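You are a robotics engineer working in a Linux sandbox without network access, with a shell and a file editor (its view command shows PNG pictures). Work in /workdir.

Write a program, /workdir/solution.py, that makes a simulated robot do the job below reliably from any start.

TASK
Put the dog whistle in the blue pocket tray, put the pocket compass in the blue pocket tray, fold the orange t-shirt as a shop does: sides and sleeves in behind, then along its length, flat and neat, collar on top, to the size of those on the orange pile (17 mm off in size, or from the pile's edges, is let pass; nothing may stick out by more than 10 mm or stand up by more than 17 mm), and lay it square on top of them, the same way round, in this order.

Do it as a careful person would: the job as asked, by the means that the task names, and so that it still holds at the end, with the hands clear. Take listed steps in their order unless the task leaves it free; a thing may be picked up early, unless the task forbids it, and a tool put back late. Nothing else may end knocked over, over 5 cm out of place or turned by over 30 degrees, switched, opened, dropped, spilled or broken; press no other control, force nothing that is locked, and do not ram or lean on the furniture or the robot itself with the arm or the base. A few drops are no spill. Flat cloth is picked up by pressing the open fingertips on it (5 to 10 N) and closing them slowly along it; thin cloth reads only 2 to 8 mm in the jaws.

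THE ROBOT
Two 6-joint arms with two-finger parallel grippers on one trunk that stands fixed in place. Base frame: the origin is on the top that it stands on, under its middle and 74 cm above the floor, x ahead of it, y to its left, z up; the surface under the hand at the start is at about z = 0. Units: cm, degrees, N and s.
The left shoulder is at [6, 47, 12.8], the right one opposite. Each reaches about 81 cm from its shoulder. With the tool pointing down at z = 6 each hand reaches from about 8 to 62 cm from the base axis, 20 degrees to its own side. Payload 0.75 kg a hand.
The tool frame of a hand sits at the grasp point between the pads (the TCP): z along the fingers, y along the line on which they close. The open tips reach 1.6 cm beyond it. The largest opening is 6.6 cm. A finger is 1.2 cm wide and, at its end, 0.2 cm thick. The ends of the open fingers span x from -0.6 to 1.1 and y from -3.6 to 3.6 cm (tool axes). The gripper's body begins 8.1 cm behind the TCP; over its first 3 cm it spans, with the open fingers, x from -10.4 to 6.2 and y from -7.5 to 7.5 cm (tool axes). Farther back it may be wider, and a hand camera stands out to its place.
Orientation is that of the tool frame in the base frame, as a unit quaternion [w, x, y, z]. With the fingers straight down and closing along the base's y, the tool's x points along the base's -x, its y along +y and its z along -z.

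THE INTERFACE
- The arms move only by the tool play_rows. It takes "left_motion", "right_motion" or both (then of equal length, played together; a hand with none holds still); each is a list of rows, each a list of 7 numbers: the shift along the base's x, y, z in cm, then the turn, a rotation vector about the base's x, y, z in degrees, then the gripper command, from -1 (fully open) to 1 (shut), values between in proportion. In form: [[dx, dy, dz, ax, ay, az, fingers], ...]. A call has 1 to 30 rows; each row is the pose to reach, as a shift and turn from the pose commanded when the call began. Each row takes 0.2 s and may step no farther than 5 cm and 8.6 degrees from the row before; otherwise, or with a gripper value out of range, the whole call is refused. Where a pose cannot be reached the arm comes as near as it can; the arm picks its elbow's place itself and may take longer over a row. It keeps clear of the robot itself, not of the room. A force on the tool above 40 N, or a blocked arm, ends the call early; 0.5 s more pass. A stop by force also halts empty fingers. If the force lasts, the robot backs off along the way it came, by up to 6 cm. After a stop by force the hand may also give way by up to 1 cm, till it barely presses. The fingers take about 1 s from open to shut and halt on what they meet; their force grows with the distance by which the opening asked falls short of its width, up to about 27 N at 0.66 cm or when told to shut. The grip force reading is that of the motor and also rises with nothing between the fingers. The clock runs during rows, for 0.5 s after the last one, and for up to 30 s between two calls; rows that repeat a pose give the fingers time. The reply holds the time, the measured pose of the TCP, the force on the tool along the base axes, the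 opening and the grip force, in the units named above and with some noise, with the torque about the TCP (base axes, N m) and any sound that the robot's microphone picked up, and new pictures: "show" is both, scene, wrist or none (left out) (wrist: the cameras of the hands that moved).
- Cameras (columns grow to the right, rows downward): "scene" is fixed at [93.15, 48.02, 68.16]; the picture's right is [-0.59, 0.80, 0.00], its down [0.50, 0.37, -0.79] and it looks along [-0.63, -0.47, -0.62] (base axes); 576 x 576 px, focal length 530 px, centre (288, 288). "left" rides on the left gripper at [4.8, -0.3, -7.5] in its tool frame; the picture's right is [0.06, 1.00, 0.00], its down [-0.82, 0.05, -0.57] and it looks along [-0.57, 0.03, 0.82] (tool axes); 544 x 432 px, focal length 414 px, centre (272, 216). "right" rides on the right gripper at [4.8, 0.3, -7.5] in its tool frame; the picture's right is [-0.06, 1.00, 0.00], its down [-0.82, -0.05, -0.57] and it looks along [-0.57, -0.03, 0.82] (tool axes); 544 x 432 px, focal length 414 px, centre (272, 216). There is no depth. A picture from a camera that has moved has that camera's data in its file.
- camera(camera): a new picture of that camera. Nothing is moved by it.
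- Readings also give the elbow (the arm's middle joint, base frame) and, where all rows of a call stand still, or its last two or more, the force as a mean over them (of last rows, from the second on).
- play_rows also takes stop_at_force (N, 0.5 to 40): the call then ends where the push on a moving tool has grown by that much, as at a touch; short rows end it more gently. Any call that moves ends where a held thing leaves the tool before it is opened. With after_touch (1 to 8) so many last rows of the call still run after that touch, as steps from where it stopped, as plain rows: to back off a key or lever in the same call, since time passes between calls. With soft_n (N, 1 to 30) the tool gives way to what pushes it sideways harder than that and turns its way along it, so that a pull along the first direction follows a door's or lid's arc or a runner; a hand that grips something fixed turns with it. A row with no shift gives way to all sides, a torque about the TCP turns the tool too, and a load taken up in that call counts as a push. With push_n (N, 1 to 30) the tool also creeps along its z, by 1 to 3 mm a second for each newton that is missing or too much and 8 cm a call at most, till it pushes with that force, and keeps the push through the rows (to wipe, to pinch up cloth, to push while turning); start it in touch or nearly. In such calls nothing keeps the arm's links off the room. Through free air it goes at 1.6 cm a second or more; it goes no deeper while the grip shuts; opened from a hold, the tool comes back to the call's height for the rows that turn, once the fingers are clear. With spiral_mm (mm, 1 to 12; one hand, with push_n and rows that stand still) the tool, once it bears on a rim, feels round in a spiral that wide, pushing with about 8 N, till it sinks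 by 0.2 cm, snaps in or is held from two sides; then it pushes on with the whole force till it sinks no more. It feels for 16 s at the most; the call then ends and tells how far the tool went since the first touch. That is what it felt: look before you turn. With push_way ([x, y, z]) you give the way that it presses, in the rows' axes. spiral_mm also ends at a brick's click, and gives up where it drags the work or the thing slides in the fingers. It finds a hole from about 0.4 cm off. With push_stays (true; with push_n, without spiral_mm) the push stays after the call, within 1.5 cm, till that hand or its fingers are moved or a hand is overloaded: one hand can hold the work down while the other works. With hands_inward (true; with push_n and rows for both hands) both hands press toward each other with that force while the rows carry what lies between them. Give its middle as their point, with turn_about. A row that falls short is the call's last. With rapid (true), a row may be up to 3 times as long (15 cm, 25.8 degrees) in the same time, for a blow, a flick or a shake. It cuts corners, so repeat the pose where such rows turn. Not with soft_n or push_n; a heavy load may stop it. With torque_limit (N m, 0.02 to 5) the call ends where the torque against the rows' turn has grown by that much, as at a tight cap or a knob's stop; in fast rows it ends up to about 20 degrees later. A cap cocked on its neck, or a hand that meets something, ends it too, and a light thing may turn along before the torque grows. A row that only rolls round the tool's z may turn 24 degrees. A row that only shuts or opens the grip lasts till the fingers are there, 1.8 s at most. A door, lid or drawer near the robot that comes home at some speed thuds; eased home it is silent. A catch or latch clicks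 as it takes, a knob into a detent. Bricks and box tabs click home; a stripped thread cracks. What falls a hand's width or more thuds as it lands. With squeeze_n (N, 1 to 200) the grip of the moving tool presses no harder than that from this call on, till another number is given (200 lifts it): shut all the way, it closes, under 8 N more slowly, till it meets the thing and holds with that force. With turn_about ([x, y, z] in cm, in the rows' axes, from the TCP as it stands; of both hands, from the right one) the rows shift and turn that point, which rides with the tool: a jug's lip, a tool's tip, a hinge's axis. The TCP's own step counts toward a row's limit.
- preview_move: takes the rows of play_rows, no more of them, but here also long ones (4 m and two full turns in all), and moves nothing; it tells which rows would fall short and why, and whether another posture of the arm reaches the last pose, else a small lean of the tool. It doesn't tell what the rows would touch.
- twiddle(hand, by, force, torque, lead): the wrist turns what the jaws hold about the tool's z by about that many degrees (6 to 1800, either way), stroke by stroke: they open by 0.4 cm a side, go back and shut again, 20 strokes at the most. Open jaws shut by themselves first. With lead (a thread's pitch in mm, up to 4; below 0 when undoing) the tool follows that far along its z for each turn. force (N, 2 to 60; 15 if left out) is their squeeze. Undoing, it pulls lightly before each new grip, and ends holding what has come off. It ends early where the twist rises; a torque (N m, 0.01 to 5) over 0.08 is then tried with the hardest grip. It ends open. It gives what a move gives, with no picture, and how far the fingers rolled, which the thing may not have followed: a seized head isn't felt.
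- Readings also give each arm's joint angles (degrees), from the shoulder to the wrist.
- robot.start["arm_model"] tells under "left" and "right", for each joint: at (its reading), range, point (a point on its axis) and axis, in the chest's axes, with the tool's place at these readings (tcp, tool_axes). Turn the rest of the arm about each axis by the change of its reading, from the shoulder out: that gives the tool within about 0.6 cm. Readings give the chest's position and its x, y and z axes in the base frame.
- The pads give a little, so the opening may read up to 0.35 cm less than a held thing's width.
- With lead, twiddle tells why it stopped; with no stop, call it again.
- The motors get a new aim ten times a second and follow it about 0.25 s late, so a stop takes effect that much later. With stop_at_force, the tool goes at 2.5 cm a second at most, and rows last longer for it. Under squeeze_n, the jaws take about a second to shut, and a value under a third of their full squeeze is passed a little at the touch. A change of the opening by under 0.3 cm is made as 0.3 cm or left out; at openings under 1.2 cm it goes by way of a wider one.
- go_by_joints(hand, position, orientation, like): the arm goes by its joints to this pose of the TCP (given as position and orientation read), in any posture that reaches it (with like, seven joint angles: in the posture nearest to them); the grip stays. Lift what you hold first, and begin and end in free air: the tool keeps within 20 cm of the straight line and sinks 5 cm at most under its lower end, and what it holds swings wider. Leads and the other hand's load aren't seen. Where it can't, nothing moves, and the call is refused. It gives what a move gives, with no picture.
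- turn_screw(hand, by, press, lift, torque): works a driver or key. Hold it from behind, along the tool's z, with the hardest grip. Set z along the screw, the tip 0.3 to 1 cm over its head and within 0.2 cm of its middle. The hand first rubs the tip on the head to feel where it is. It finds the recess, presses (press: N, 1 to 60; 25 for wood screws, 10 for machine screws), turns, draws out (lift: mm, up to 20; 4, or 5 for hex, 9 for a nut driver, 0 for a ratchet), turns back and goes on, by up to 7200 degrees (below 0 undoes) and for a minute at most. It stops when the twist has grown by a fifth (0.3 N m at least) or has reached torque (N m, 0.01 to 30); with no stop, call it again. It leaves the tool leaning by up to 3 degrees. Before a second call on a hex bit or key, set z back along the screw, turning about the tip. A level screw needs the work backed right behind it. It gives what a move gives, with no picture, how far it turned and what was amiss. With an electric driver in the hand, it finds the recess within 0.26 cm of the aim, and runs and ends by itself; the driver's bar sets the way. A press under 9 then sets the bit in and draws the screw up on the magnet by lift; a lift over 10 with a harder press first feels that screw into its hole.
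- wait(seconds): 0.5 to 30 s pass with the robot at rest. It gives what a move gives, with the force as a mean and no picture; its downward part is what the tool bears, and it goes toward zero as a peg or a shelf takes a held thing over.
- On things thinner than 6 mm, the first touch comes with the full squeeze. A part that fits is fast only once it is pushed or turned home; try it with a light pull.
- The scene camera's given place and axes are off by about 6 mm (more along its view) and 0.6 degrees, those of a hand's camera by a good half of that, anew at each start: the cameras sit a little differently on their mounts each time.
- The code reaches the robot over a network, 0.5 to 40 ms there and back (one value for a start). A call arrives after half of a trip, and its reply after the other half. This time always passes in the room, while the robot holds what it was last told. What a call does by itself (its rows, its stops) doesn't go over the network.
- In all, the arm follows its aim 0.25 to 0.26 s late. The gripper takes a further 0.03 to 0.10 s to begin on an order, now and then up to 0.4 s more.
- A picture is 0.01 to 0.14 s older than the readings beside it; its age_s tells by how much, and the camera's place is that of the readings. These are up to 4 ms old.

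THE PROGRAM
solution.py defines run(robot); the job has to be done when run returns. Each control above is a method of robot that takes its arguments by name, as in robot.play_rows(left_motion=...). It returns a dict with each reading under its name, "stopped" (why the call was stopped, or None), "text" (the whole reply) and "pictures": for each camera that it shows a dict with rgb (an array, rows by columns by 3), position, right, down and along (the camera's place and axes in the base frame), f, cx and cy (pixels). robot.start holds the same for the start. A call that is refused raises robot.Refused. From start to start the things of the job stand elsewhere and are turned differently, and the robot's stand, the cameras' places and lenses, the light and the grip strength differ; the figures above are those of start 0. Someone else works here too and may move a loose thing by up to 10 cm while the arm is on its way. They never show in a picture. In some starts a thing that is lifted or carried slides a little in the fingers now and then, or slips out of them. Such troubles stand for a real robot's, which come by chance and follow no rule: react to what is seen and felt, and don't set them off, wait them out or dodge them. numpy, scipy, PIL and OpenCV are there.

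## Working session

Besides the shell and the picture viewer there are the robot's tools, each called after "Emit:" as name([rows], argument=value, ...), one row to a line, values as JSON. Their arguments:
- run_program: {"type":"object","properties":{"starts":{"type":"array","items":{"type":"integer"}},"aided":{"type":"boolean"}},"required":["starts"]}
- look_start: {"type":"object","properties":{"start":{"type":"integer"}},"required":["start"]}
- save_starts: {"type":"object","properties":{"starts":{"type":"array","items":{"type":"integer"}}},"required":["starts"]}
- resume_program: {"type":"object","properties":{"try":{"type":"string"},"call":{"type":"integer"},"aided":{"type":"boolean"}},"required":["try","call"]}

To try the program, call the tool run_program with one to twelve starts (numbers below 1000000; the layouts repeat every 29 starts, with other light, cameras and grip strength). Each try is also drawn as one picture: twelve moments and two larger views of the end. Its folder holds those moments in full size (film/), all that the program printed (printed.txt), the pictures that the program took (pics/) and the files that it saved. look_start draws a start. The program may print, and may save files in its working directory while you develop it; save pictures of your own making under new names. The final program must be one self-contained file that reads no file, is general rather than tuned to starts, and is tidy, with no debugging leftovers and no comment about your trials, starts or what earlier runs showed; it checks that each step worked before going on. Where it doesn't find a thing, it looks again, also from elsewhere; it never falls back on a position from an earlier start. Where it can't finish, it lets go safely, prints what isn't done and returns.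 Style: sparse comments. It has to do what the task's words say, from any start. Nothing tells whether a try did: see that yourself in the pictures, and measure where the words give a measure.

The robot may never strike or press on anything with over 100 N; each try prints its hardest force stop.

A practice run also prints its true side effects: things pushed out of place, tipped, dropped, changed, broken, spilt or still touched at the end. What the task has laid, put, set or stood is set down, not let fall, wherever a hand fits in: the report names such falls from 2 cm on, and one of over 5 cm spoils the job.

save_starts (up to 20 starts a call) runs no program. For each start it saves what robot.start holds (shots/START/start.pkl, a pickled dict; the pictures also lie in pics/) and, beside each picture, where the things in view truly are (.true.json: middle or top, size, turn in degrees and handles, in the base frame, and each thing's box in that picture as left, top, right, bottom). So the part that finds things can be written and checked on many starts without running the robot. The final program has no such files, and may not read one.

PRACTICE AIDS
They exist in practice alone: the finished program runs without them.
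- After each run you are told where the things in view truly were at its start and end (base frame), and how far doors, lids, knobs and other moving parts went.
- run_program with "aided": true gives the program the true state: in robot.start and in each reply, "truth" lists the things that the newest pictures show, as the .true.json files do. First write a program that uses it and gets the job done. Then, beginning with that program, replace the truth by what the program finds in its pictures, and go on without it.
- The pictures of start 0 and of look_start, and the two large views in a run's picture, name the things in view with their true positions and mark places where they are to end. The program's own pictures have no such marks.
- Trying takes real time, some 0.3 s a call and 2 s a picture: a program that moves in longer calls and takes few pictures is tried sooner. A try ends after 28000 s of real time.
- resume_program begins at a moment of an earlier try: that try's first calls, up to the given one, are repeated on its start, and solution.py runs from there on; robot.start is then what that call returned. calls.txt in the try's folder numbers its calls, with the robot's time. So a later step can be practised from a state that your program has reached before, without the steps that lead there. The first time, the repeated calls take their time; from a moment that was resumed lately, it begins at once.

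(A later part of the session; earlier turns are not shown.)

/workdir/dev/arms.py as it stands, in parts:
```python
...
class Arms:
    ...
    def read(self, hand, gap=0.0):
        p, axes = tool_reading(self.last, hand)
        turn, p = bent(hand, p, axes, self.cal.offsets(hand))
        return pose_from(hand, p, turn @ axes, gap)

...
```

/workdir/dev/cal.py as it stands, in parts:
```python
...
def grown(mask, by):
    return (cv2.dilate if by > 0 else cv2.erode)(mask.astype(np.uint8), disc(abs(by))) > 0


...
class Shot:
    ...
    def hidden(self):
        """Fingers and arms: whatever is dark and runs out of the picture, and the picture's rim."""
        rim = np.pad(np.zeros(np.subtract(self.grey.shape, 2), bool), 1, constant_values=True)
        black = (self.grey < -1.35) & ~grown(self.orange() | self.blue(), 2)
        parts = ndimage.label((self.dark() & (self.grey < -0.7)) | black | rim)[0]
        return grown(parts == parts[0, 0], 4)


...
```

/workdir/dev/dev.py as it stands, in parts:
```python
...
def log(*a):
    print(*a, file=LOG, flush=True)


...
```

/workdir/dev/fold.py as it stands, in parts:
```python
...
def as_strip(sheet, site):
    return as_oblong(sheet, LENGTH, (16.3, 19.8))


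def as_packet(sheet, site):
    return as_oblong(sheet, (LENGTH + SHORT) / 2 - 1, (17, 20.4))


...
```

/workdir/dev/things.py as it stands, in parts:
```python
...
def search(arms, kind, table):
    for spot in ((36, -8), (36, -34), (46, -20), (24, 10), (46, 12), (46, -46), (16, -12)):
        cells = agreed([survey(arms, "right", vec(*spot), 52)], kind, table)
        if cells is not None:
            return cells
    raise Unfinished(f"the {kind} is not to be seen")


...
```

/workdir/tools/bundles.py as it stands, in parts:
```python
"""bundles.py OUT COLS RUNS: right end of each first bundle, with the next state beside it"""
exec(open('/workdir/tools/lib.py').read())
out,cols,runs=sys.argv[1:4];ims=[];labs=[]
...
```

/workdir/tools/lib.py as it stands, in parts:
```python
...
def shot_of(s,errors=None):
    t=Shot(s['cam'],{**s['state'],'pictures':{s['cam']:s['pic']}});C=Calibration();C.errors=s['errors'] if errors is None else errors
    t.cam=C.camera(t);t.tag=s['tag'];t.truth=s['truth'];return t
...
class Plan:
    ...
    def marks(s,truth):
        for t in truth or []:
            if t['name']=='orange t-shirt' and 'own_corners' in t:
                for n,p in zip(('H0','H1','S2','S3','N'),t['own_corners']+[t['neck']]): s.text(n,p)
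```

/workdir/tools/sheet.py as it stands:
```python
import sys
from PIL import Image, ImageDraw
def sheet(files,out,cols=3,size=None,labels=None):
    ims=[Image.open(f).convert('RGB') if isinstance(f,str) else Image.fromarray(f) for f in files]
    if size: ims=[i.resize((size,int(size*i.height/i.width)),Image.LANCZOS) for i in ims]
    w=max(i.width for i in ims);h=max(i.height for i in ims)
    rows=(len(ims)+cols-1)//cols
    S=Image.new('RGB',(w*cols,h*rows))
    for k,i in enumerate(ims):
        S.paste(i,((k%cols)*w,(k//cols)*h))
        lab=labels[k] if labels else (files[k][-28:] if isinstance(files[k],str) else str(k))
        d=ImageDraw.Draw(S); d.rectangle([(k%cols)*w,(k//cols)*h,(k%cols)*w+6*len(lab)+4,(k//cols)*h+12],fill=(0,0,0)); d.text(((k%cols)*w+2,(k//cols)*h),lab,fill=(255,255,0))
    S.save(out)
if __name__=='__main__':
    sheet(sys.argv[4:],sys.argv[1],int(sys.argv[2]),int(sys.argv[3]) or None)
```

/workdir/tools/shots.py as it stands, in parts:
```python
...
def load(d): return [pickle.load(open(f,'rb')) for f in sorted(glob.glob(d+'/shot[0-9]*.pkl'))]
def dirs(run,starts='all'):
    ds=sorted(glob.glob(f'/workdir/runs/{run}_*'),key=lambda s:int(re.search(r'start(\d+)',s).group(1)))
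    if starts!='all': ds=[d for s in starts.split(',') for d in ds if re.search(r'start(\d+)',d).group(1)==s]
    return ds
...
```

```bash
cd /workdir; cat > tools/steps.sh <<'EOF'
#!/bin/bash
# steps.sh RUN STARTS(comma) [regex]
for k in ${2//,/ }; do echo "== $k"; grep -E '^\* |STOP|Traceback|Error' /workdir/runs/$1_start$k/log.txt | grep -E "${3:-.}" | sed -E 's/ +/ /g; s/\[ /[/g; s/^\* //; s/Grip|Box|Sheet| -> None//g; s/\[22.9 18.9\]//g' | cut -c1-${W:-130}; done
EOF
chmod +x tools/steps.sh; for k in 7 12 14 20; do echo "== $k"; grep -E '^\* ' runs/022_start$k/log.txt | grep -E 'shake_out|lay_by|fetch|look_over|  lie|fold_' | sed -E 's/ +/ /g; s/\[ /[/g; s/^\* //; s/Grip|Box|Sheet| -> None|look_over .*-> |lie Lie//g; s/hem ([0-9.]+) .*/hem \1/' | paste -sd' ' | sed -E 's/ (t=[0-9.]+ (shake|lay|fetch|fold))/\n\1/g' | cut -c1-170; done
```

```text
== 7
t=118.9 (area 358 ink 0) ([30.2 21.1] 16) match 0.33 hem 0.00
t=123.8 shake_out ([49.3 32.1]) t=167.6 (area 799 ink 0) ([34.3 20. ] 219) match 0.32 hem 0.01
t=174.7 shake_out ([19.3 33. ]) t=212.8 (area 929 ink 0) ([38. 26.] 223) match 0.52 hem 0.22
t=219.7 lay_by_cuffs {([19.5 37.2]) ([45.3 -0.4])} t=238.2 (area 1061 ink 0) ([4.4 11.3] 0) match 0.56 hem 1.00
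t=245.4 lay_by_hem {([47.3 26.7]) ([47.5 -4.1])} t=264.4 (area 1444 ink 0) ([55.5 3.1] 177) match 0.79 hem 1.00
t=270.4 fold_right (area 1444 ink 0) Lie([55.5 3.1] 177) t=289.1 (area 1127 ink 0) ([54.9 2.5] 180) match 0.49 hem 0.42
t=300.2 fold_left (area 1127 ink 0) Lie([54.9 2.6] 182) t=316.8 (area 747 ink 0) ([54.9 8.2] 179) match 0.30 hem 0.46
t=327.1 fold_length (area 747 ink 0) ([32.9 1.6] -177 [43.7 18.7]) t=344.0 (area 382 ink 0) ([75.9 -2.3] 184) match 0.39 hem 0.54 t=467.1 (area 267 ink 13) ([18.9 21.4] 3
t=471.6 shake_out ([30.9 46.7]) FAILED the cloth is out of reach t=503.1 (area 432 ink 19) ([44. 51.2] 196) match 0.21 hem 0.00
t=510.9 shake_out ([39.7 24. ]) t=553.7 (area 1106 ink 0) ([5.4 7.1] 5) match 0.59 hem 1.00
t=561.0 lay_by_hem {([47.4 24.9]) ([48.9 -3.7])} t=579.0 (area 1434 ink 20) ([55.6 3.2] 179) match 0.74 hem 0.99
t=585.1 shake_out ([13.1 -10.8]) t=622.4 (area 820 ink 1) ([10.4 -14.2] 73) match 0.47 hem 0.59
t=630.7 shake_out ([20.8 28.2]) t=669.5 (area 761 ink 5) ([10.3 -13.6] 78) match 0.41 hem 0.39
t=676.9 shake_out ([19.4 32.4]) t=716.5 (area 909 ink 12) ([10.9 -10.4] 65) match 0.48 hem 0.71
t=723.9 lay_by_hem {([16.5 34.7]) ([42.7 22.5])} FAILED the cloth is out of reach t=729.7 (area 911 ink 12) ([11.4 -10.7] 66) match 0.48 hem 0.70
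t=736.8 lay_by_hem {([16.8 34.7]) ([42.6 22.9])} FAILED the cloth is out of reach t=742.5 (area 913 ink 12) ([11.4 -10.6] 66) match 0.48 hem 0.70
t=749.7 lay_by_hem {([17. 34.8]) ([42.7 22.6])} FAILED the cloth is out of reach t=755.5 (area 913 ink 12) ([11.4 -10.7] 66) match 0.48 hem 0.70
t=762.8 shake_out ([16.9 34.7]) FAILED a hand has no cloth in it t=791.2 (area 924 ink 12) ([10.9 -10.2] 65) match 0.51 hem 0.79
t=798.3 lay_by_hem {([16.1 34.9]) ([42.6 22.9])} FAILED the cloth is out of reach t=804.1 (area 923 ink 12) ([10.8 -10.2] 65) match 0.50 hem 0.77
t=811.3 lay_by_hem {([15.7 34.5]) ([42.6 22.9])} FAILED the cloth is out of reach t=817.6 (area 923 ink 12) ([11.1 -10.3] 66) match 0.49 hem 0.72
t=825.0 lay_by_hem {([15.8 34.8]) ([42.6 22.7])} FAILED the cloth is out of reach t=830.8 (area 923 ink 12) ([10.9 -10.2] 65) match 0.51 hem 0.78
t=838.2 shake_out ([15.9 34.8]) t=875.8 (area 844 ink 0) ([34. -5.1] 134) match 0.43 hem 0.12
== 12
t=104.9 (area 352 ink 0) ([21.5 21.6] 3) match 0.32 hem 0.00
t=110.0 shake_out ([42.2 28.4]) t=153.1 (area 446 ink 0) ([59.5 8.4] 180) match 0.31 hem 0.67
t=160.1 shake_out ([21.1 35.6]) t=198.1 (area 512 ink 0) ([31.5 13.2] 189) match 0.31 hem 0.00
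t=205.0 shake_out ([18.9 36.1]) t=241.8 (area 705 ink 0) ([61.2 5.2] 174) match 0.41 hem 0.69
t=248.7 shake_out ([33. -8.1]) t=284.4 (area 1144 ink 21) ([41.4 26.2] 221) match 0.57 hem 0.38
t=291.7 shake_out ([48.5 -0.2]) t=332.5 (area 887 ink 0) ([34.7 27.9] 229) match 0.50 hem 0.25
t=338.9 shake_out ([18.5 -15.1]) t=379.5 (area 889 ink 17) ([36.6 -5.7] 130) match 0.43 hem 0.28
t=387.2 shake_out ([42.8 21. ]) t=422.7 (area 994 ink 2) ([58.7 16.5] 183) match 0.50 hem 0.71
t=430.1 shake_out ([45.4 1.5]) t=466.7 (area 888 ink 19) ([10.2 -10.1] 64) match 0.46 hem 0.73
t=474.3 lay_by_hem {([17.8 33.7]) ([43.4 21.3])} FAILED the cloth is out of reach t=480.0 (area 884 ink 19) ([10.6 -10.1] 64) match 0.46 hem 0.73
t=486.9 lay_by_hem {([17.6 33.7]) ([43.5 21.8])} FAILED the cloth is out of reach t=492.6 (area 883 ink 20) ([10.7 -10.1] 64) match 0.45 hem 0.73
t=499.7 lay_by_hem {([17.7 33.7]) ([43.5 21.6])} FAILED the cloth is out of reach t=506.2 (area 885 ink 20) ([10.6 -10.1] 64) match 0.46 hem 0.73
t=513.1 shake_out ([17.8 33.7]) t=552.9 (area 773 ink 14) ([8.6 -11.5] 68) match 0.39 hem 0.61
t=559.9 shake_out ([16.8 33.4]) t=597.1 (area 899 ink 16) ([9.4 -12.2] 66) match 0.45 hem 0.74
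t=603.9 lay_by_hem {([13.6 31.2]) ([40.3 21.1])} FAILED the cloth is out of reach t=609.6 (area 896 ink 16) ([9.5 -12.9] 67) match 0.46 hem 0.74
== 14
t=106.0 (area 353 ink 0) ([23.8 25. ] 6) match 0.32 hem 0.00
t=110.7 shake_out ([44.4 32.8]) t=151.6 (area 815 ink 0) ([60.6 13.1] 180) match 0.36 hem 0.58
t=158.6 shake_out ([19.1 38.5]) t=195.4 (area 752 ink 0) ([35.2 30.2] 225) match 0.47 hem 0.15
t=202.1 shake_out ([18.7 41.4]) FAILED a hand has no cloth in it t=228.5 (area 753 ink 0) ([35.2 30.2] 225) match 0.47 hem 0.15
t=235.5 shake_out ([18.3 -7.4]) FAILED a hand has no cloth in it t=263.7 (area 482 ink 0) ([70.9 24.5] 175) match 0.33 hem 0.58
t=270.2 shake_out ([43.3 25. ]) t=309.8 (area 1029 ink 23) ([40.6 30.1] 222) match 0.56 hem 0.17
t=321.0 shake_out ([39.4 2.4]) t=360.9 (area 1030 ink 0) ([39.7 31.7] 221) match 0.51 hem 0.26
t=368.2 lay_by_cuffs {([15.7 36.5]) ([46.7 4.9])} t=387.4 (area 867 ink 0) ([58.2 20.3] 181) match 0.41 hem 0.74
t=393.3 shake_out ([17. 39.2]) FAILED an arm was stopped t=407.4 (area 858 ink 0) ([58.6 21.6] 182) match 0.46 hem 0.73
t=414.7 shake_out ([17.4 39.4]) FAILED an arm was stopped t=427.1 (area 858 ink 0) ([58.6 21.7] 182) match 0.46 hem 0.74
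t=434.0 shake_out ([17.3 39.3]) FAILED an arm was stopped t=446.2 (area 860 ink 0) ([58.6 21.8] 183) match 0.45 hem 0.72
t=453.3 shake_out ([42.7 6. ]) t=491.5 (area 905 ink 0) ([7.2 -4.2] 58) match 0.50 hem 0.69
t=499.0 lay_by_hem {([17. 40.3]) ([41.3 25.7])} FAILED the cloth is out of reach t=504.4 (area 904 ink 0) ([7.3 -3.9] 57) match 0.50 hem 0.68
t=511.9 lay_by_hem {([17. 40.2]) ([41.7 26.3])} FAILED the cloth is out of reach t=517.4 (area 903 ink 0) ([7.4 -4. ] 57) match 0.50 hem 0.66
t=524.4 lay_by_hem {([17.1 40.4]) ([41.7 26.1])} FAILED the cloth is out of reach t=530.1 (area 904 ink 0) ([7.3 -4. ] 57) match 0.50 hem 0.68
== 20
t=114.0 (area 359 ink 0) ([31.8 19.5] 17) match 0.35 hem 0.00
t=118.8 shake_out ([50.7 31. ]) t=162.7 (area 1124 ink 29) ([5.7 13.5] 1) match 0.60 hem 0.99
t=168.8 lay_by_hem {([47.4 29.2]) ([48.7 -1.4])} t=188.9 (area 1357 ink 12) ([53.2 5.8] 177) match 0.71 hem 0.88
t=194.8 shake_out ([10.7 -8.9]) t=233.1 (area 693 ink 0) ([1.3 -3.5] 47) match 0.39 hem 0.48
t=240.3 shake_out ([19.8 38.3]) t=277.6 (area 831 ink 0) ([36.4 1.2] 136) match 0.48 hem 0.16
t=284.9 lay_by_cuffs {([43.9 28.1]) ([18.5 -10.4])} t=309.6 (area 1049 ink 0) ([6.4 15. ] 1) match 0.60 hem 1.00
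t=317.3 lay_by_hem {([49.5 31.2]) ([49.1 0.5])} t=337.2 (area 1367 ink 21) ([53.5 3.8] 176) match 0.70 hem 0.98
t=345.5 shake_out ([11.1 -8.5]) t=384.1 (area 1187 ink 18) ([19.5 -7.2] 76) match 0.51 hem 0.73
t=390.8 lay_by_hem {([18.3 37.4]) ([44.7 30.7])} FAILED the cloth is out of reach t=397.7 (area 1159 ink 16) ([19.1 -7.3] 74) match 0.57 hem 0.71
t=404.9 shake_out ([19. 37.5]) t=444.2 (area 854 ink 0) ([38.3 -1.6] 149) match 0.44 hem 0.00
t=451.1 lay_by_cuffs {([40.3 25.7]) ([18.4 -11.7])} t=471.7 (area 877 ink 0) ([58.8 12.4] 179) match 0.43 hem 0.77
t=479.4 shake_out ([17.4 37.7]) FAILED an arm was stopped t=491.7 (area 879 ink 0) ([58.9 11.9] 178) match 0.43 hem 0.79
t=499.1 shake_out ([17.4 37.6]) FAILED an arm was stopped t=512.4 (area 878 ink 0) ([58.9 11.8] 178) match 0.43 hem 0.79
t=519.4 shake_out ([17.9 37.7]) t=556.6 (area 958 ink 0) ([58.9 9.4] 178) match 0.47 hem 0.76
t=563.6 shake_out ([42.1 -4.3]) t=602.5 (area 815 ink 0) ([31.1 -3.3] 127) match 0.40 hem 0.29
```

```bash
cd /workdir; cat > tools/flat.sh <<'EOF'
#!/bin/bash
for k in ${2//,/ }; do echo "== $k"; grep -E '^\* ' /workdir/runs/$1_start$k/log.txt | grep -E 'shake_out|lay_by|fetch|look_over|  lie|fold_|as_strip.*Box|as_packet.*Box|overhang|lay_on|take_off|smooth' | sed -E 's/ +/ /g; s/\[ /[/g; s/^\* //; s/Grip|Box|Sheet| -> None|t=[0-9.]+ look_over .*-> |lie Lie//g; s/hem ([0-9.]+) .*/h\1/; s/match /m/; s/\[22.9 18.9\]//g; s/(fold_[a-z]+|as_strip|as_packet|lay_on_pile) \(area [0-9]+ ink [0-9]+\)/\1/; s/t=[0-9.]+ as_/as_/' | paste -sd' ' | sed -E 's/ t=([0-9]+)\.[0-9] (shake|lay|fetch|fold|take|smooth)/\n\1 \2/g' | cut -c1-${W:-170}; done
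EOF
chmod +x tools/flat.sh; tools/flat.sh 022 1,3,4,13,16,23,24,28; for k in 23 28 14 20; do grep -B3 -A1 -E 'STOP|out of reach:|falls short' runs/022_start$k/log.txt | grep -v '^\*\|shot' | cut -c1-230 | head -8; done
```

```text
== 1
(area 348 ink 0) ([63.1 35.2] 224) m0.27 h0.39
116 shake_out ([41.7 10.4]) (area 859 ink 0) ([37.9 22.4] 221) m0.49 h0.13
164 lay_by_cuffs {([19. 34.]) ([45.1 -4.5])} (area 1064 ink 0) ([5.8 8.7] 2) m0.57 h1.00
191 lay_by_hem {([48.1 24.4]) ([49.4 -5.4])} (area 1356 ink 0) ([56. 3.2] 181) m0.74 h1.00
218 fold_right Lie([56. 3.2] 181) (area 1071 ink 0) ([56.2 3.9] 184) m0.41 h0.43
245 fold_left Lie([55.8 2.4] 181) (area 749 ink 0) ([41. -32.3] 94) m0.31 h0.79 as_strip -> ([33.2 1.2] -177 [44.4 18.8])
274 fold_length ([33.2 1.2] -177 [44.4 18.8]) (area 376 ink 0) ([75.8 12.4] 187) m0.39 h0.55 as_packet -> ([44.1 2. ] -174 [20.9 19.1])
320 lay_on_pile ([44.1 2. ] -174 [20.9 19.1]) ([20.2 -1.1] 7 ) t=340.9 overhang ([20.2 -1.1] 7 ) -> 1.6
== 3
(area 350 ink 0) ([28.3 5.1] 1) m0.33 h0.00
115 shake_out ([49.4 10.4]) (area 820 ink 0) ([38.5 23.6] 224) m0.43 h0.00
163 lay_by_cuffs {([16.9 32.3]) ([46.8 -2.9])} (area 1033 ink 0) ([4.8 9.9] 1) m0.57 h1.00
191 lay_by_hem {([46.5 26.2]) ([48.5 -4.4])} (area 1346 ink 0) ([56.1 2.1] 180) m0.71 h1.00
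217 fold_right Lie([56.1 2.1] 180) (area 1050 ink 0) ([55.7 2.3] 181) m0.45 h0.62
238 fold_left Lie([55.6 1.8] 180) (area 774 ink 0) ([28.1 36.3] 269) m0.29 h0.79 as_strip -> ([33.5 2.4] 180 [44.5 18.8])
261 fold_length ([33.5 2.4] 180 [44.5 18.8]) (area 392 ink 0) ([76.5 -4.8] 179) m0.41 h0.57 as_packet -> ([44.2 2.2] -179 [21.5 19.5])
308 lay_on_pile ([44.2 2.2] -179 [21.5 19.5]) ([19.8 0.5] 2 ) t=326.7 overhang ([19.8 0.5] 2 ) -> 1.6
== 4
(area 356 ink 0) ([28.3 11.1] 6) m0.32 h0.00
117 shake_out ([49. 18.6]) (area 1221 ink 17) ([6.7 8.8] 1) m0.59 h1.00
165 lay_by_hem {([48.9 24.6]) ([49.4 -6. ])} (area 1421 ink 0) ([55.7 0.5] 178) m0.79 h1.00
193 fold_right Lie([55.7 0.5] 178) (area 1107 ink 0) ([55. 0.5] 180) m0.55 h0.61
222 fold_left Lie([55. 0.] 179) (area 736 ink 0) ([9.7 6. ] 2) m0.31 h0.47 as_strip -> ([32.4 0. ] -180 [44.2 18.3])
250 fold_length ([32.4 0. ] -180 [44.2 18.3]) (area 381 ink 0) ([76.1 -4.2] 184) m0.41 h0.54 as_packet -> ([43.2 0.1] -176 [21.7 19. ])
308 lay_on_pile ([43.2 0.1] -176 [21.7 19. ]) ([18.9 -1.1] 2 ) t=331.1 overhang ([18.9 -1.1] 2 ) -> 2.4
== 13
(area 361 ink 0) ([17.2 20. ] 12) m0.35 h0.00
108 shake_out ([37. 29.9]) (area 1333 ink 13) ([3.7 11.9] -0) m0.63 h0.64
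158 lay_by_hem {([47.2 27.5]) ([47.6 -3.7])} (area 1204 ink 0) ([53.7 2.8] 179) m0.66 h1.00
186 fold_right Lie([53.7 2.8] 179) (area 953 ink 0) ([53.6 1.5] 180) m0.40 h0.66
211 fold_left Lie([53.4 0.6] 178) (area 693 ink 0) ([28. -33.1] 94) m0.34 h0.79 as_strip -> ([31.7 1.2] -179 [44.3 18.8])
236 fold_length ([31.7 1.2] -179 [44.3 18.8]) (area 306 ink 0) ([50.9 -32. ] 94) m0.34 h0.77 as_packet -> ([43.1 0.4] 180 [21.6 20.2])
281 lay_on_pile ([43.1 0.4] 180 [21.6 20.2]) ([17.6 -0.9] -2 ) t=302.5 overhang ([17.6 -0.9] -2 ) -> 1.3
== 16
(area 347 ink 0) ([31.2 30.1] 352) m0.35 h0.00
113 shake_out ([53.1 32. ]) (area 535 ink 19) ([-12.9 -4.5] 14) m0.24 h0.62
163 shake_out ([18.1 34.4]) (area 1343 ink 5) ([8.1 11.1] -1) m0.66 h1.00
206 lay_by_hem {([51. 25.5]) ([50.7 -5.1])} (area 1418 ink 2) ([56.1 4.9] 179) m0.76 h0.98
231 fold_right Lie([56.1 4.9] 179) (area 375 ink 0) ([55.7 2. ] 178) m0.46 h0.40
257 fold_left Lie([55.9 1.6] 179) (area 1055 ink 0) ([56.1 8.4] 195) m0.46 h0.32
279 fold_left Lie([55.5 9. ] 194) (area 806 ink 0) ([38.1 -30. ] 107) m0.31 h0.79 as_strip -> ([34. 3.7] -165 [44. 19.4])
302 fold_length ([34. 3.7] -165 [44. 19.4]) (area 422 ink 0) ([57.7 -24.7] 105) m0.41 h0.80
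326 shake_out ([52. 17.2]) (area 974 ink 0) ([39.9 -2.2] 139) m0.56 h0.29
373 lay_by_cuffs {([47.5 24.5]) ([17.8 -12.7])} (area 1071 ink 0) ([4.9 10.1] -1) m0.57 h1.00
401 lay_by_hem {([48.2 24.5]) ([46.8 -6.7])} (area 1367 ink 0) ([55.9 5.2] 179) m0.70 h1.00
428 fold_right Lie([55.9 5.2] 179) (area 1072 ink 0) ([54.9 3.6] 185) m0.42 h0.62
455 fold_left Lie([54.9 1.1] 180) (area 752 ink 0) ([41.9 34.5] 266) m0.29 h0.71 as_strip -> ([33.5 0.4] 179 [44.2 18.8])
482 fold_length ([33.5 0.4] 179 [44.2 18.8]) (area 369 ink 0) ([76.9 8.2] 182) m0.40 h0.55 as_packet -> ([44.5 0.1] 180 [21. 18.2])
543 lay_on_pile ([44.5 0.1] 180 [21. 18.2]) ([20.3 0. ] -1 ) t=564.7 overhang ([20.3 0. ] -1 ) -> 0.8
== 23
(area 358 ink 0) ([18.6 29. ] 347) m0.31 h0.00
110 shake_out ([40.7 29. ]) FAILED an arm was stopped (area 913 ink 0) ([40.1 32.7] 225) m0.53 h0.24
165 lay_by_cuffs {([18.6 40.3]) ([49.3 6.8])} FAILED an arm was stopped (area 911 ink 0) ([40.1 32.6] 225) m0.53 h0.24
185 lay_by_cuffs {([18.5 40.1]) ([49.2 6.6])} FAILED an arm was stopped (area 913 ink 0) ([40. 32.7] 225) m0.52 h0.24
206 shake_out ([18.6 40.3]) FAILED an arm was stopped (area 913 ink 0) ([40. 32.7] 225) m0.53 h0.24
227 lay_by_cuffs {([18.5 40.2]) ([49.3 6.8])} FAILED an arm was stopped (area 913 ink 0) ([40.1 32.7] 225) m0.53 h0.24
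247 lay_by_cuffs {([18.8 40.4]) ([49.4 6.9])} FAILED an arm was stopped (area 912 ink 0) ([40.1 32.7] 225) m0.53 h0.24
266 shake_out ([18.6 40.2]) FAILED an arm was stopped (area 913 ink 0) ([40.1 32.7] 225) m0.53 h0.24
287 lay_by_cuffs {([19.1 40.4]) ([49.4 6.8])} t=306.2 look_over [32. 10.] FAILED an arm was stopped
== 24
(area 355 ink 0) ([71.6 32.7] 216) m0.32 h0.38
112 shake_out ([46.7 10.9]) (area 1221 ink 14) ([5.4 8.9] -0) m0.70 h1.00
161 lay_by_hem {([48.3 24.2]) ([48.3 -7. ])} (area 1429 ink 0) ([56.4 4.5] 184) m0.75 h1.00
189 fold_right Lie([56.4 4.5] 184) (area 1070 ink 0) ([55.8 3. ] 182) m0.45 h0.65
215 fold_left Lie([55.8 2.9] 182) (area 771 ink 0) ([11.2 -4.6] -0) m0.30 h0.48 as_strip -> ([33.5 2. ] -178 [44.3 18.5])
242 fold_length ([33.5 2. ] -178 [44.3 18.5]) (area 392 ink 0) ([76.7 9.6] 182) m0.41 h0.57 as_packet -> ([44.2 1.9] 180 [21. 19.8])
303 lay_on_pile ([44.2 1.9] 180 [21. 19.8]) ([20.2 1.6] 1 ) t=323.5 overhang ([20.2 1.6] 1 ) -> 2.7
== 28
(area 352 ink 0) ([20.7 9.4] 350) m0.29 h0.00
118 shake_out ([42.5 10.2]) (area 724 ink 0) ([34.5 20.1] 221) m0.40 h0.04
169 shake_out ([16.9 32. ]) (area 805 ink 0) ([34.6 20.8] 214) m0.34 h0.00
217 lay_by_cuffs {([18.3 33.7]) ([38. -6.6])} (area 1026 ink 0) ([2.3 9.8] 362) m0.59 h1.00
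243 lay_by_hem {([43.8 26.7]) ([46.1 -3.6])} (area 1382 ink 0) ([57.6 4.3] 184) m0.75 h0.75
270 fold_right Lie([57.6 4.3] 184) (area 981 ink 0) ([56.9 1.4] 182) m0.40 h0.63
297 fold_left Lie([56.9 4.7] 186) (area 776 ink 0) ([44.5 -29.6] 98) m0.32 h0.73 as_strip -> ([34.5 3.8] -176 [44.4 19.1])
326 fold_length ([34.5 3.8] -176 [44.4 19.1]) (area 394 ink 0) ([77.5 13.1] 185) m0.41 h0.55 as_packet -> ([45.6 4.3] -174 [21.9 19.8])
 t=147.4 r=570 move l p=[54.8 40.2 36.8] e=[-0.4  0.1 -0.6] tr=[-0.1  0.3  0.5] F=[20. -3. 14.] w=0.22 | r p=[54.4 -6.  35.3] e=[-0.5 -0.1 -1.4] tr=[0.3 0.3 0.8] F=[16. 13.  8.] w=0.17
 t=150.9 r=605 move l p=[19.6 39.8  2.9] e=[ 0.3 -0.   0.3] tr=[-0.1  0.3  0.5] F=[3. 0. 5.] w=0.22 | r p=[18.8 -5.1  2.9] e=[-0.2 -0.1  0.3] tr=[0.3 0.3 0.8] F=[ -3. -12.   0.] w=0.17
 t=152.9 r=625 move l p=[19.4 39.8  2.7] e=[0. 0. 0.] tr=[-0.1  0.3  0.5] F=[-1.  1.  0.] w=1.82 | r p=[18.8 -5.1  2.8] e=[0. 0. 0.] tr=[0.3 0.3 0.8] F=[-1. -3. -0.] w=1.76
   STOP stopped in row 2 (left hand): the arm was blocked (arm near the robot's body); the commanded pose is now the measured one
    left hand out of reach, approached as far as the arm can: row 2 (row 2: the arm would meet the robot's body; short by 1.0 cm and 1.0 degrees)
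```

```bash
cd /workdir
for k in 23 14 20; do grep -B2 -A2 -m2 -E 'STOP' runs/022_start$k/log.txt | grep -v 'shot' | cut -c1-250 | head -11; echo; done; tail -22 runs/022_start28/log.txt | cut -c1-250; grep -m3 -A1 'out of reach' runs/022_start20/log.txt | cut -c1-250
```

```text
 t=150.9 r=605 move l p=[19.6 39.8  2.9] e=[ 0.3 -0.   0.3] tr=[-0.1  0.3  0.5] F=[3. 0. 5.] w=0.22 | r p=[18.8 -5.1  2.9] e=[-0.2 -0.1  0.3] tr=[0.3 0.3 0.8] F=[ -3. -12.   0.] w=0.17
 t=152.9 r=625 move l p=[19.4 39.8  2.7] e=[0. 0. 0.] tr=[-0.1  0.3  0.5] F=[-1.  1.  0.] w=1.82 | r p=[18.8 -5.1  2.8] e=[0. 0. 0.] tr=[0.3 0.3 0.8] F=[-1. -3. -0.] w=1.76
   STOP stopped in row 2 (left hand): the arm was blocked (arm near the robot's body); the commanded pose is now the measured one
    left hand out of reach, approached as far as the arm can: row 2 (row 2: the arm would meet the robot's body; short by 1.0 cm and 1.0 degrees)
* t=110.9 shake_out Grip([40.7 29. ]) FAILED an arm was stopped



 t=333.1 r=1646 move l p=[14.2  8.2  4.7] e=[0.2 0.2 0.2] tr=[ 2.2 -1.7  0.3] F=[ 0. -2.  5.] w=3.98 | r p=[14.4 -5.2  4.5] e=[ 0.2 -0.   0. ] tr=[3.  1.9 2.9] F=[1. 2. 5.] w=3.98
 t=335.3 r=1672 push l p=[15.6  7.9  2. ] e=[0. 0. 0.] tr=[ 2.2 -1.7  0.3] F=[-5.  6. 11.] w=0.36 | r p=[16.  -4.8  1.9] e=[0. 0. 0.] tr=[3.  1.9 2.9] F=[-6. -8. 10.] w=0.36
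 t=340.2 r=1718 move l p=[51.5 11.6  3.3] e=[ 0.   0.2 -0.1] tr=[ 2.2 -1.7  0.3] F=[-16.   6.   1.] w=0.36 | r p=[52.3 -2.9  3.4] e=[-0.2 -0.3  0. ] tr=[3.  1.9 2.9] F=[2. 4. 4.] w=0.36
 t=342.7 r=1746 move l p=[53.7 12.  11.1] e=[ 0.3  0.4 -1.2] tr=[ 2.1 -1.9  0.7] F=[ 0. -2. -7.] w=1.76 | r p=[54.6 -3.1 11. ] e=[ 0.2 -0.6 -1.4] tr=[2.9 2.2 3.4] F=[-1. -1. -6.] w=1.84
* t=326.0 fold_length Sheet(area 776 ink 0) Box([34.5  3.8] -176 [44.4 19.1]) -> None
 t=345.4 r=1750 move l p=[44.3  8.  36.6] e=[0.1 0.1 0.1] tr=[ 2.  -1.9  0.7] F=[ 0.  0. -6.] w=6.6 | r p=[ 23.9 -40.1  32.3] e=[-0.1 -0.1  0.3] tr=[2.9 2.2 3.2] F=[4. 3. 5.] w=6.56
   shot 35 left length1 t=346.4
 t=350.6 r=1757 move l p=[23.6 42.3 32.4] e=[-0.4  0.3  0.4] tr=[ 2.2 -2.   0.5] F=[ 7. -3.  5.] w=6.6 | r p=[33.7  8.9 31.8] e=[ 0.  -0.3 -0.3] tr=[2.9 2.4 3.3] F=[ -8. -19. -10.] w=6.56
   shot 36 right length1 t=351.6
* t=342.7 look_over [44.3  1.5] 46 1.5 -> Sheet(area 394 ink 0)
*    lie Lie([77.5 13.1] 185) match 0.41 hem 0.55 Box([45.6  4.3] 6 [21.9 19.8])
   shirt {'centre': [44.6, 4.3, 1.4], 'size': None, 'yaw': None, 'own_corners': [[56.1, 1.1, 1.9], [53.6, 9.8, 1.3], [50.1, 7.8, 0.6], [43.5, 7.8, 1.5]], 'neck': [55.7, 2.5, 0.2], 'lies_open': 0.27, 'top_z': 4.6}
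* t=351.6 as_packet Sheet(area 394 ink 0) -> Box([45.6  4.3] -174 [21.9 19.8])
 t=352.9 r=1762 move l p=[23.5 42.3 32.3] e=[-0.5  0.3  0.3] tr=[ 2.4 -2.1  0.4] F=[ 6. -1.  8.] w=6.6
 t=355.0 r=1764 move r p=[ 32.7 -12.9  33.6] e=[0. 0. 0.] tr=[2.9 2.4 3.3] F=[5. 7. 6.] w=6.56
    right hand out of reach, approached as far as the arm can: row 5 (row 5: joint 6 at its end (1 is at the shoulder); short by 1.5 cm and 7.0 degrees)
* t=352.9 see_pile Box([ 31.4 -45. ] -2 [22.9 18.9]) FAILED an arm was stopped
 t=355.9 r=1766 move l p=[23.7 42.2 32.2] e=[-0.3  0.2  0.2] tr=[ 2.5 -2.2  0.3] F=[3. 0. 6.] w=4.0
 t=357.2 r=1767 move l p=[23.6 42.2 32.2] e=[-0.4  0.2  0.2] tr=[ 2.7 -2.3  0.3] F=[0. 2. 2.] w=6.6
 t=361.2 r=1772 move r p=[ 32.4 -13.5  34. ] e=[-0.3 -0.7  0.4] tr=[3.1 2.6 3.2] F=[ 8. 10.  9.] w=3.96
 t=363.5 r=1775 move r p=[ 23.6 -40.   32.4] e=[-0.4  0.   0.4] tr=[3.2 2.6 3. ] F=[7. 4. 8.] w=6.36
* t=355.0 give_up_hold -> None
* t=390.8 lay_by_hem {Grip([18.3 37.4]) Grip([44.7 30.7])} FAILED the cloth is out of reach
 t=392.8 r=2042 move l p=[37.1 30.7 41.3] e=[-0.5  0.2  0.2] tr=[ 3.5 -0.5 -0.4] F=[ 0. -2. -2.] w=4.0
--
    left hand out of reach, approached as far as the arm can: row 1 (row 1: the arm would meet the robot's body; short by 2.2 cm and 0.0 degrees)
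* t=479.4 shake_out Grip([17.4 37.7]) FAILED an arm was stopped
--
    left hand out of reach, approached as far as the arm can: row 1 (row 1: the arm would meet the robot's body; short by 2.2 cm and 0.0 degrees)
* t=499.1 shake_out Grip([17.4 37.6]) FAILED an arm was stopped
```

```bash
cd /workdir; cat > tools/states.py <<'EOF'
"""states.py OUT COLS RUN STARTS TAGREGEX [px x0 x1 y0 y1]: one merged top-down view per tagged look (bundle looks are skipped)"""
exec(open('/workdir/tools/lib.py').read())
out,cols,run,starts,tag=sys.argv[1:6];px,x0,x1,y0,y1=[float(a) for a in sys.argv[6:]] or (3.6,0,62,-22,44)
ims=[];labs=[]
for r in run.split('+'):
  for d in dirs(r,starts):
    S=load(d);groups=[];cur=[]
    for l in open(d+'/log.txt'):
        m=re.match(r'   shot (\d+)',l)
        if m: cur.append(int(m[1]))
        elif l.startswith('* t='):
            if ' look_over' in l and cur: groups.append(cur)
            cur=[]
    for g in groups:
        if not re.search(tag,S[g[-1]]['tag']): continue
        P=None
        for j in g[::-1]:
            sh=shot_of(S[j]);Q=Plan(sh,(x0,x1),(y0,y1),px)
            if P is None: P=Q;continue
            sh.rgb=np.repeat(255*np.uint8(~grown(sh.hidden(),4))[...,None],3,2);M=Plan(sh,(x0,x1),(y0,y1),px).im[...,0]>200
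            P.im[M]=Q.im[M]
        P.marks(S[g[-1]]['truth']);ims.append(P.im);labs.append(f"{d.split('/')[-1].replace('_start','/')} #{g[0]} {S[g[-1]]['tag']}")
contact(ims,out,int(cols),None,labs)
EOF
OMP_NUM_THREADS=1 python tools/states.py view/a.png 8 022 7,12,14,20 'shake[1-9]$|cuffs|hem1$' 2.8 0 62 -22 46
```

```text
(no output)
```

View /workdir/view/a.png

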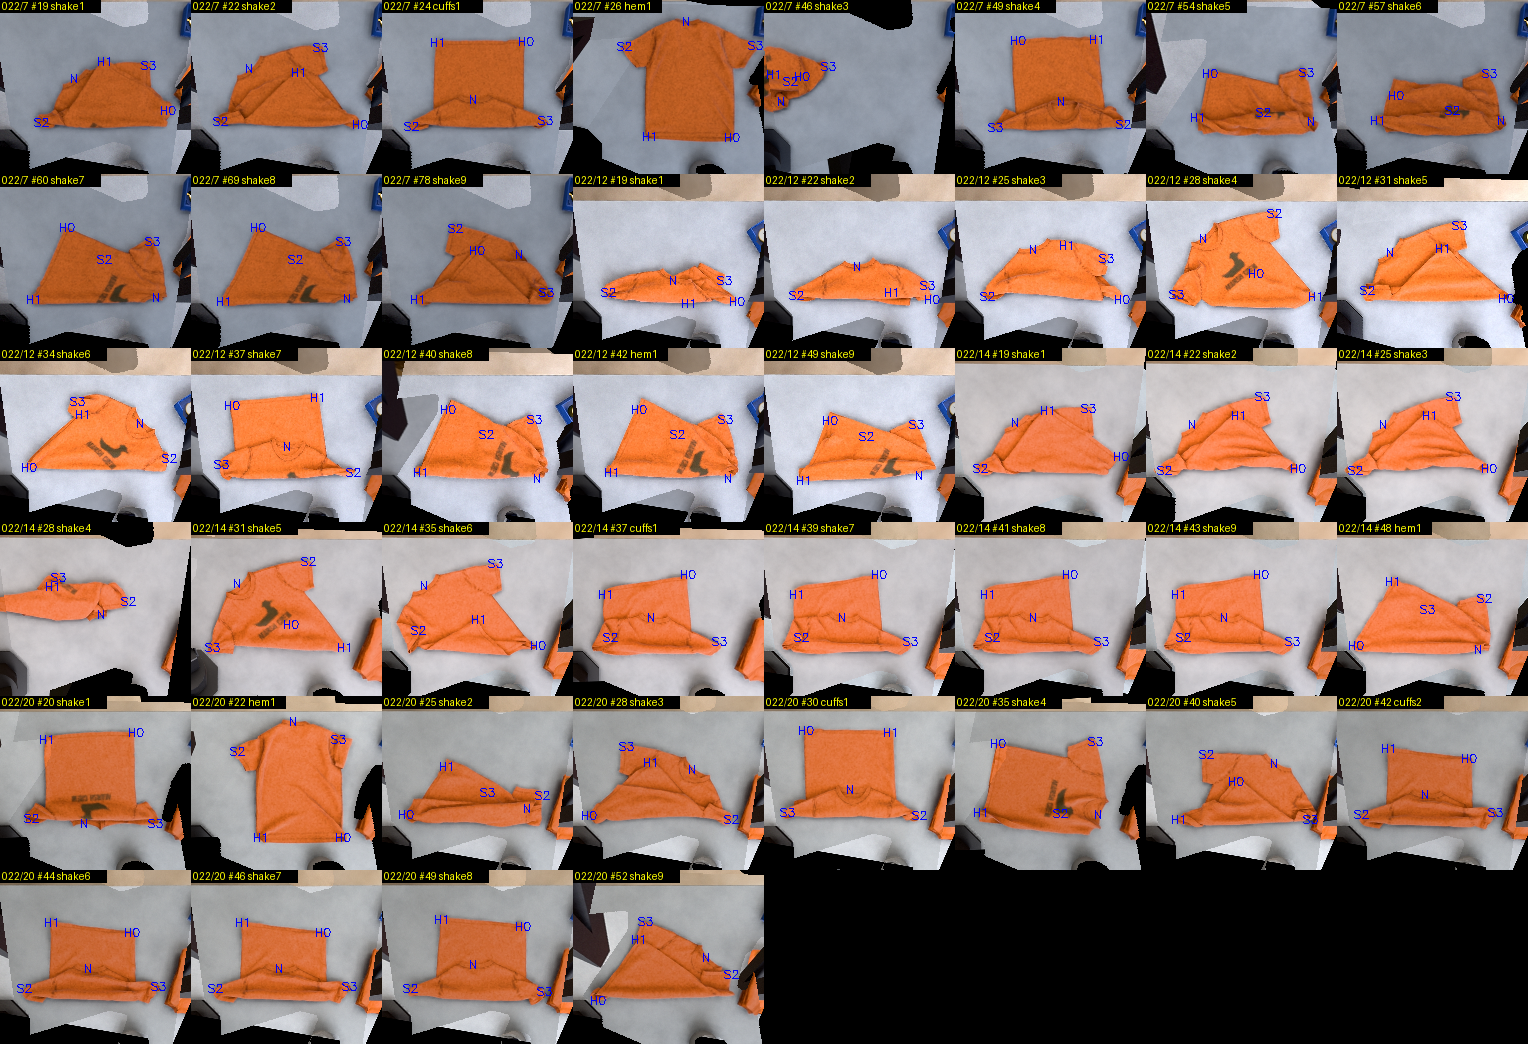

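```bash
cd /workdir; grep -B4 -m1 'row 1: the arm would meet' runs/022_start20/log.txt | cut -c1-200; grep -B4 -m1 'would meet' runs/022_start14/log.txt | cut -c1-200; grep -B3 -m3 'would meet' runs/022_start23/log.txt | tail -9 | cut -c1-200; grep -h 'out of reach, appr' runs/022_start*/log.txt | sed -E 's/[0-9.]+ cm.*//; s/row [0-9]+//g' | sort | uniq -c; tools/steps.sh 022 7,4,28 'see_pile|slide|bring|lay_on|overhang|take_off|give_up' | head -40; OMP_NUM_THREADS=1 python tools/final.py view/a.png 6 022 1,3,4,13,16,24,7 'piled|patted|back'
```

```text
   pile [21.0, -23.3, 3.1] 77.0
* t=479.4 as_spread Sheet(area 877 ink 0) -> None
 t=486.3 r=2490 move l p=[18.1 36.7  4.6] e=[0.3 0.1 0.2] tr=[ 4.5 -0.9 -0.9] F=[1. 2. 5.] w=4.24 | r p=[ 23.3 -40.1  31.9] e=[-0.7 -0.1 -0.1] tr=[5.9 4.  5.3] F=[6. 4. 8.] w=6.58
 t=487.0 r=2491 push l p=[18.  36.7  3.9] e=[0. 0. 0.] tr=[ 4.5 -0.9 -0.9] F=[-1.  0.  7.] w=4.24
    left hand out of reach, approached as far as the arm can: row 1 (row 1: the arm would meet the robot's body; short by 2.2 cm and 0.0 degrees)
   shirt {'centre': [27.5, 16.4, 0.9], 'size': None, 'yaw': None, 'own_corners': [[19.3, -7.7, 0.2], [38.2, 13.6, 0.6], [18.3, 40.1, 2.0], [44.8, 5.0, 0.9]], 'neck': [35.0, 29.0, 0.3], 'lies_open': 0.
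* t=202.1 as_spread Sheet(area 752 ink 0) -> None
 t=208.2 r=1065 move l p=[19.3 40.2  4.4] e=[ 0.3 -0.1 -0. ] tr=[ 1.  -0.5 -0.2] F=[ 2. -1.  6.] w=4.26 | r p=[ 23.6 -40.   32.1] e=[-0.4  0.   0.1] tr=[1.8 1.3 1.5] F=[7. 4. 7.] w=6.57
 t=208.9 r=1069 push l p=[19.3 40.2  3.1] e=[0. 0. 0.] tr=[ 1.  -0.5 -0.2] F=[2. 2. 7.] w=4.26
    left hand out of reach, approached as far as the arm can: row 1 (row 1: the arm would meet the robot's body; short by 1.6 cm and 0.0 degrees)
   shirt {'centre': [29.4, 18.2, 0.7], 'size': None, 'yaw': None, 'own_corners': [[19.7, -6.1, 1.5], [37.5, 16.2, 2.6], [18.7, 38.9, 2.3], [48.9, 7.9, 0.8]], 'neck': [38.8, 31.9, 0.2], 'lies_open': 0.
* t=165.7 as_spread Sheet(area 913 ink 0) -> None
 t=171.3 r=672 move l p=[20.3 40.1  7.3] e=[0. 0. 0.] tr=[ 0.4 -0.  -0.1] F=[ 0. -0.  6.] w=3.82 | r p=[47.7  6.7  4.5] e=[0. 0. 0.] tr=[ 0.2 -0.  -0.8] F=[-15. -20.  -2.] w=3.84
    left hand out of reach, approached as far as the arm can: row 14 (row 14: the arm would meet the robot's body; short by 2.4 cm and 0.0 degrees)
--
   shirt {'centre': [29.4, 18.2, 0.7], 'size': None, 'yaw': None, 'own_corners': [[19.7, -6.1, 1.5], [37.5, 16.2, 2.6], [18.7, 38.9, 2.3], [48.9, 7.9, 0.8]], 'neck': [38.8, 31.9, 0.2], 'lies_open': 0.
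* t=185.6 as_spread Sheet(area 911 ink 0) -> None
 t=192.0 r=701 move l p=[20.1 39.8  7.1] e=[0. 0. 0.] tr=[ 0.7 -0.1 -0. ] F=[ 2. -0.  6.] w=3.84 | r p=[48.4  6.5  4.4] e=[0. 0. 0.] tr=[ 0.2  0.2 -0.7] F=[-16. -21.  -2.] w=3.78
    left hand out of reach, approached as far as the arm can: row 14 (row 14: the arm would meet the robot's body; short by 2.7 cm and 0.0 degrees)
      2     left hand out of reach, approached as far as the arm can:  (: joint 5 at its end (1 is at the shoulder); short by 
     18     left hand out of reach, approached as far as the arm can:  (: the arm would meet the robot's body; short by 
      1     right hand out of reach, approached as far as the arm can:  (: joint 6 at its end (1 is at the shoulder); short by 
== 7
t=354.6 see_pile ([31.9 -28.2] -30 ) -> ([31.9 -28.2] -30 )
t=357.8 slide_pile ([31.9 -28.2] -30 ) ([18.5 0.3] 5 ) (([53.5 -26.3] 83 [15.3 10.2]) ([43.3 2.3] -175 [21.8 18.8])) 4.2 5
t=370.1 see_pile ([18.5 0.3] 5 ) -> ([20.1 -0.1] -9 )
t=373.7 slide_pile ([20.1 -0.1] -9 ) ([18.5 0.3] 5 ) (([53.5 -26.3] 83 [15.3 10.2]) ([43.3 2.3] -175 [21.8 18.8])) 4.2 5
t=383.3 see_pile ([18.5 0.3] 5 ) -> ([18.9 0.5] 3 )
t=357.8 bring_pile ([31.9 -28.2] -30 ) ([18.5 0.3] 5 ) (([53.5 -26.3] 83 [15.3 10.2]) ([43.3 2.3] -175 [21.8 18.8])) -> ([18.9 0.5
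t=387.0 lay_on_pile (area 382 ink 0) ([43.3 2.3] -175 [21.8 18.8]) ([18.9 0.5] 3 )
t=410.6 overhang ([18.9 0.5] 3 ) -> 3.2
t=438.6 give_up_hold (32 36)
t=423.0 take_off
t=447.9 see_pile ([18.9 0.5] 3 ) -> ([19. 0.4] 4 )
t=451.6 slide_pile ([19. 0.4] 4 ) ([31.9 -28.2] -30 ) (([53.5 -26.3] 83 [15.3 10.2])) 4.2 5
t=463.9 see_pile ([31.9 -28.2] -30 ) -> ([31.6 -27.7] -26 )
t=451.6 bring_pile ([19. 0.4] 4 ) ([31.9 -28.2] -30 ) (([53.5 -26.3] 83 [15.3 10.2])) -> ([31.6 -27.7] -26 )
t=496.4 give_up_hold
t=723.9 give_up_hold
t=736.8 give_up_hold
t=749.7 give_up_hold
t=784.3 give_up_hold
t=798.3 give_up_hold
t=811.3 give_up_hold
t=825.0 give_up_hold
t=883.3 give_up_hold
== 4
t=274.4 see_pile ([31. -39.8] -24 ) -> ([31. -39.9] -24 )
t=277.5 slide_pile ([31. -39.9] -24 ) ([18.4 -1.5] 4 ) (([52.3 -33.7] 87 [15.1 10.2]) ([43.2 0.1] -176 [21.7 19. ])) 4.2 5
t=291.3 see_pile ([18.4 -1.5] 4 ) -> ([20. -3.2] -10 )
t=294.7 slide_pile ([20. -3.2] -10 ) ([18.4 -1.5] 4 ) (([52.3 -33.7] 87 [15.1 10.2]) ([43.2 0.1] -176 [21.7 19. ])) 4.2 5
t=305.3 see_pile ([18.4 -1.5] 4 ) -> ([18.9 -1.1] 2 )
t=277.5 bring_pile ([31. -39.9] -24 ) ([18.4 -1.5] 4 ) (([52.3 -33.7] 87 [15.1 10.2]) ([43.2 0.1] -176 [21.7 19. ])) -> ([18.9 -1.
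t=308.7 lay_on_pile (area 381 ink 0) ([43.2 0.1] -176 [21.7 19. ]) ([18.9 -1.1] 2 )
t=331.1 overhang ([18.9 -1.1] 2 ) -> 2.4
t=367.4 slide_pile ([18.9 -1.1] 2 ) ([31. -39.9] -24 ) (([52.3 -33.7] 87 [15.1 10.2])) 5.6 10
t=390.5 give_up_hold
== 28
t=352.9 see_pile ([31.4 -45. ] -2 ) FAILED an arm was stopped
t=355.0 give_up_hold
```

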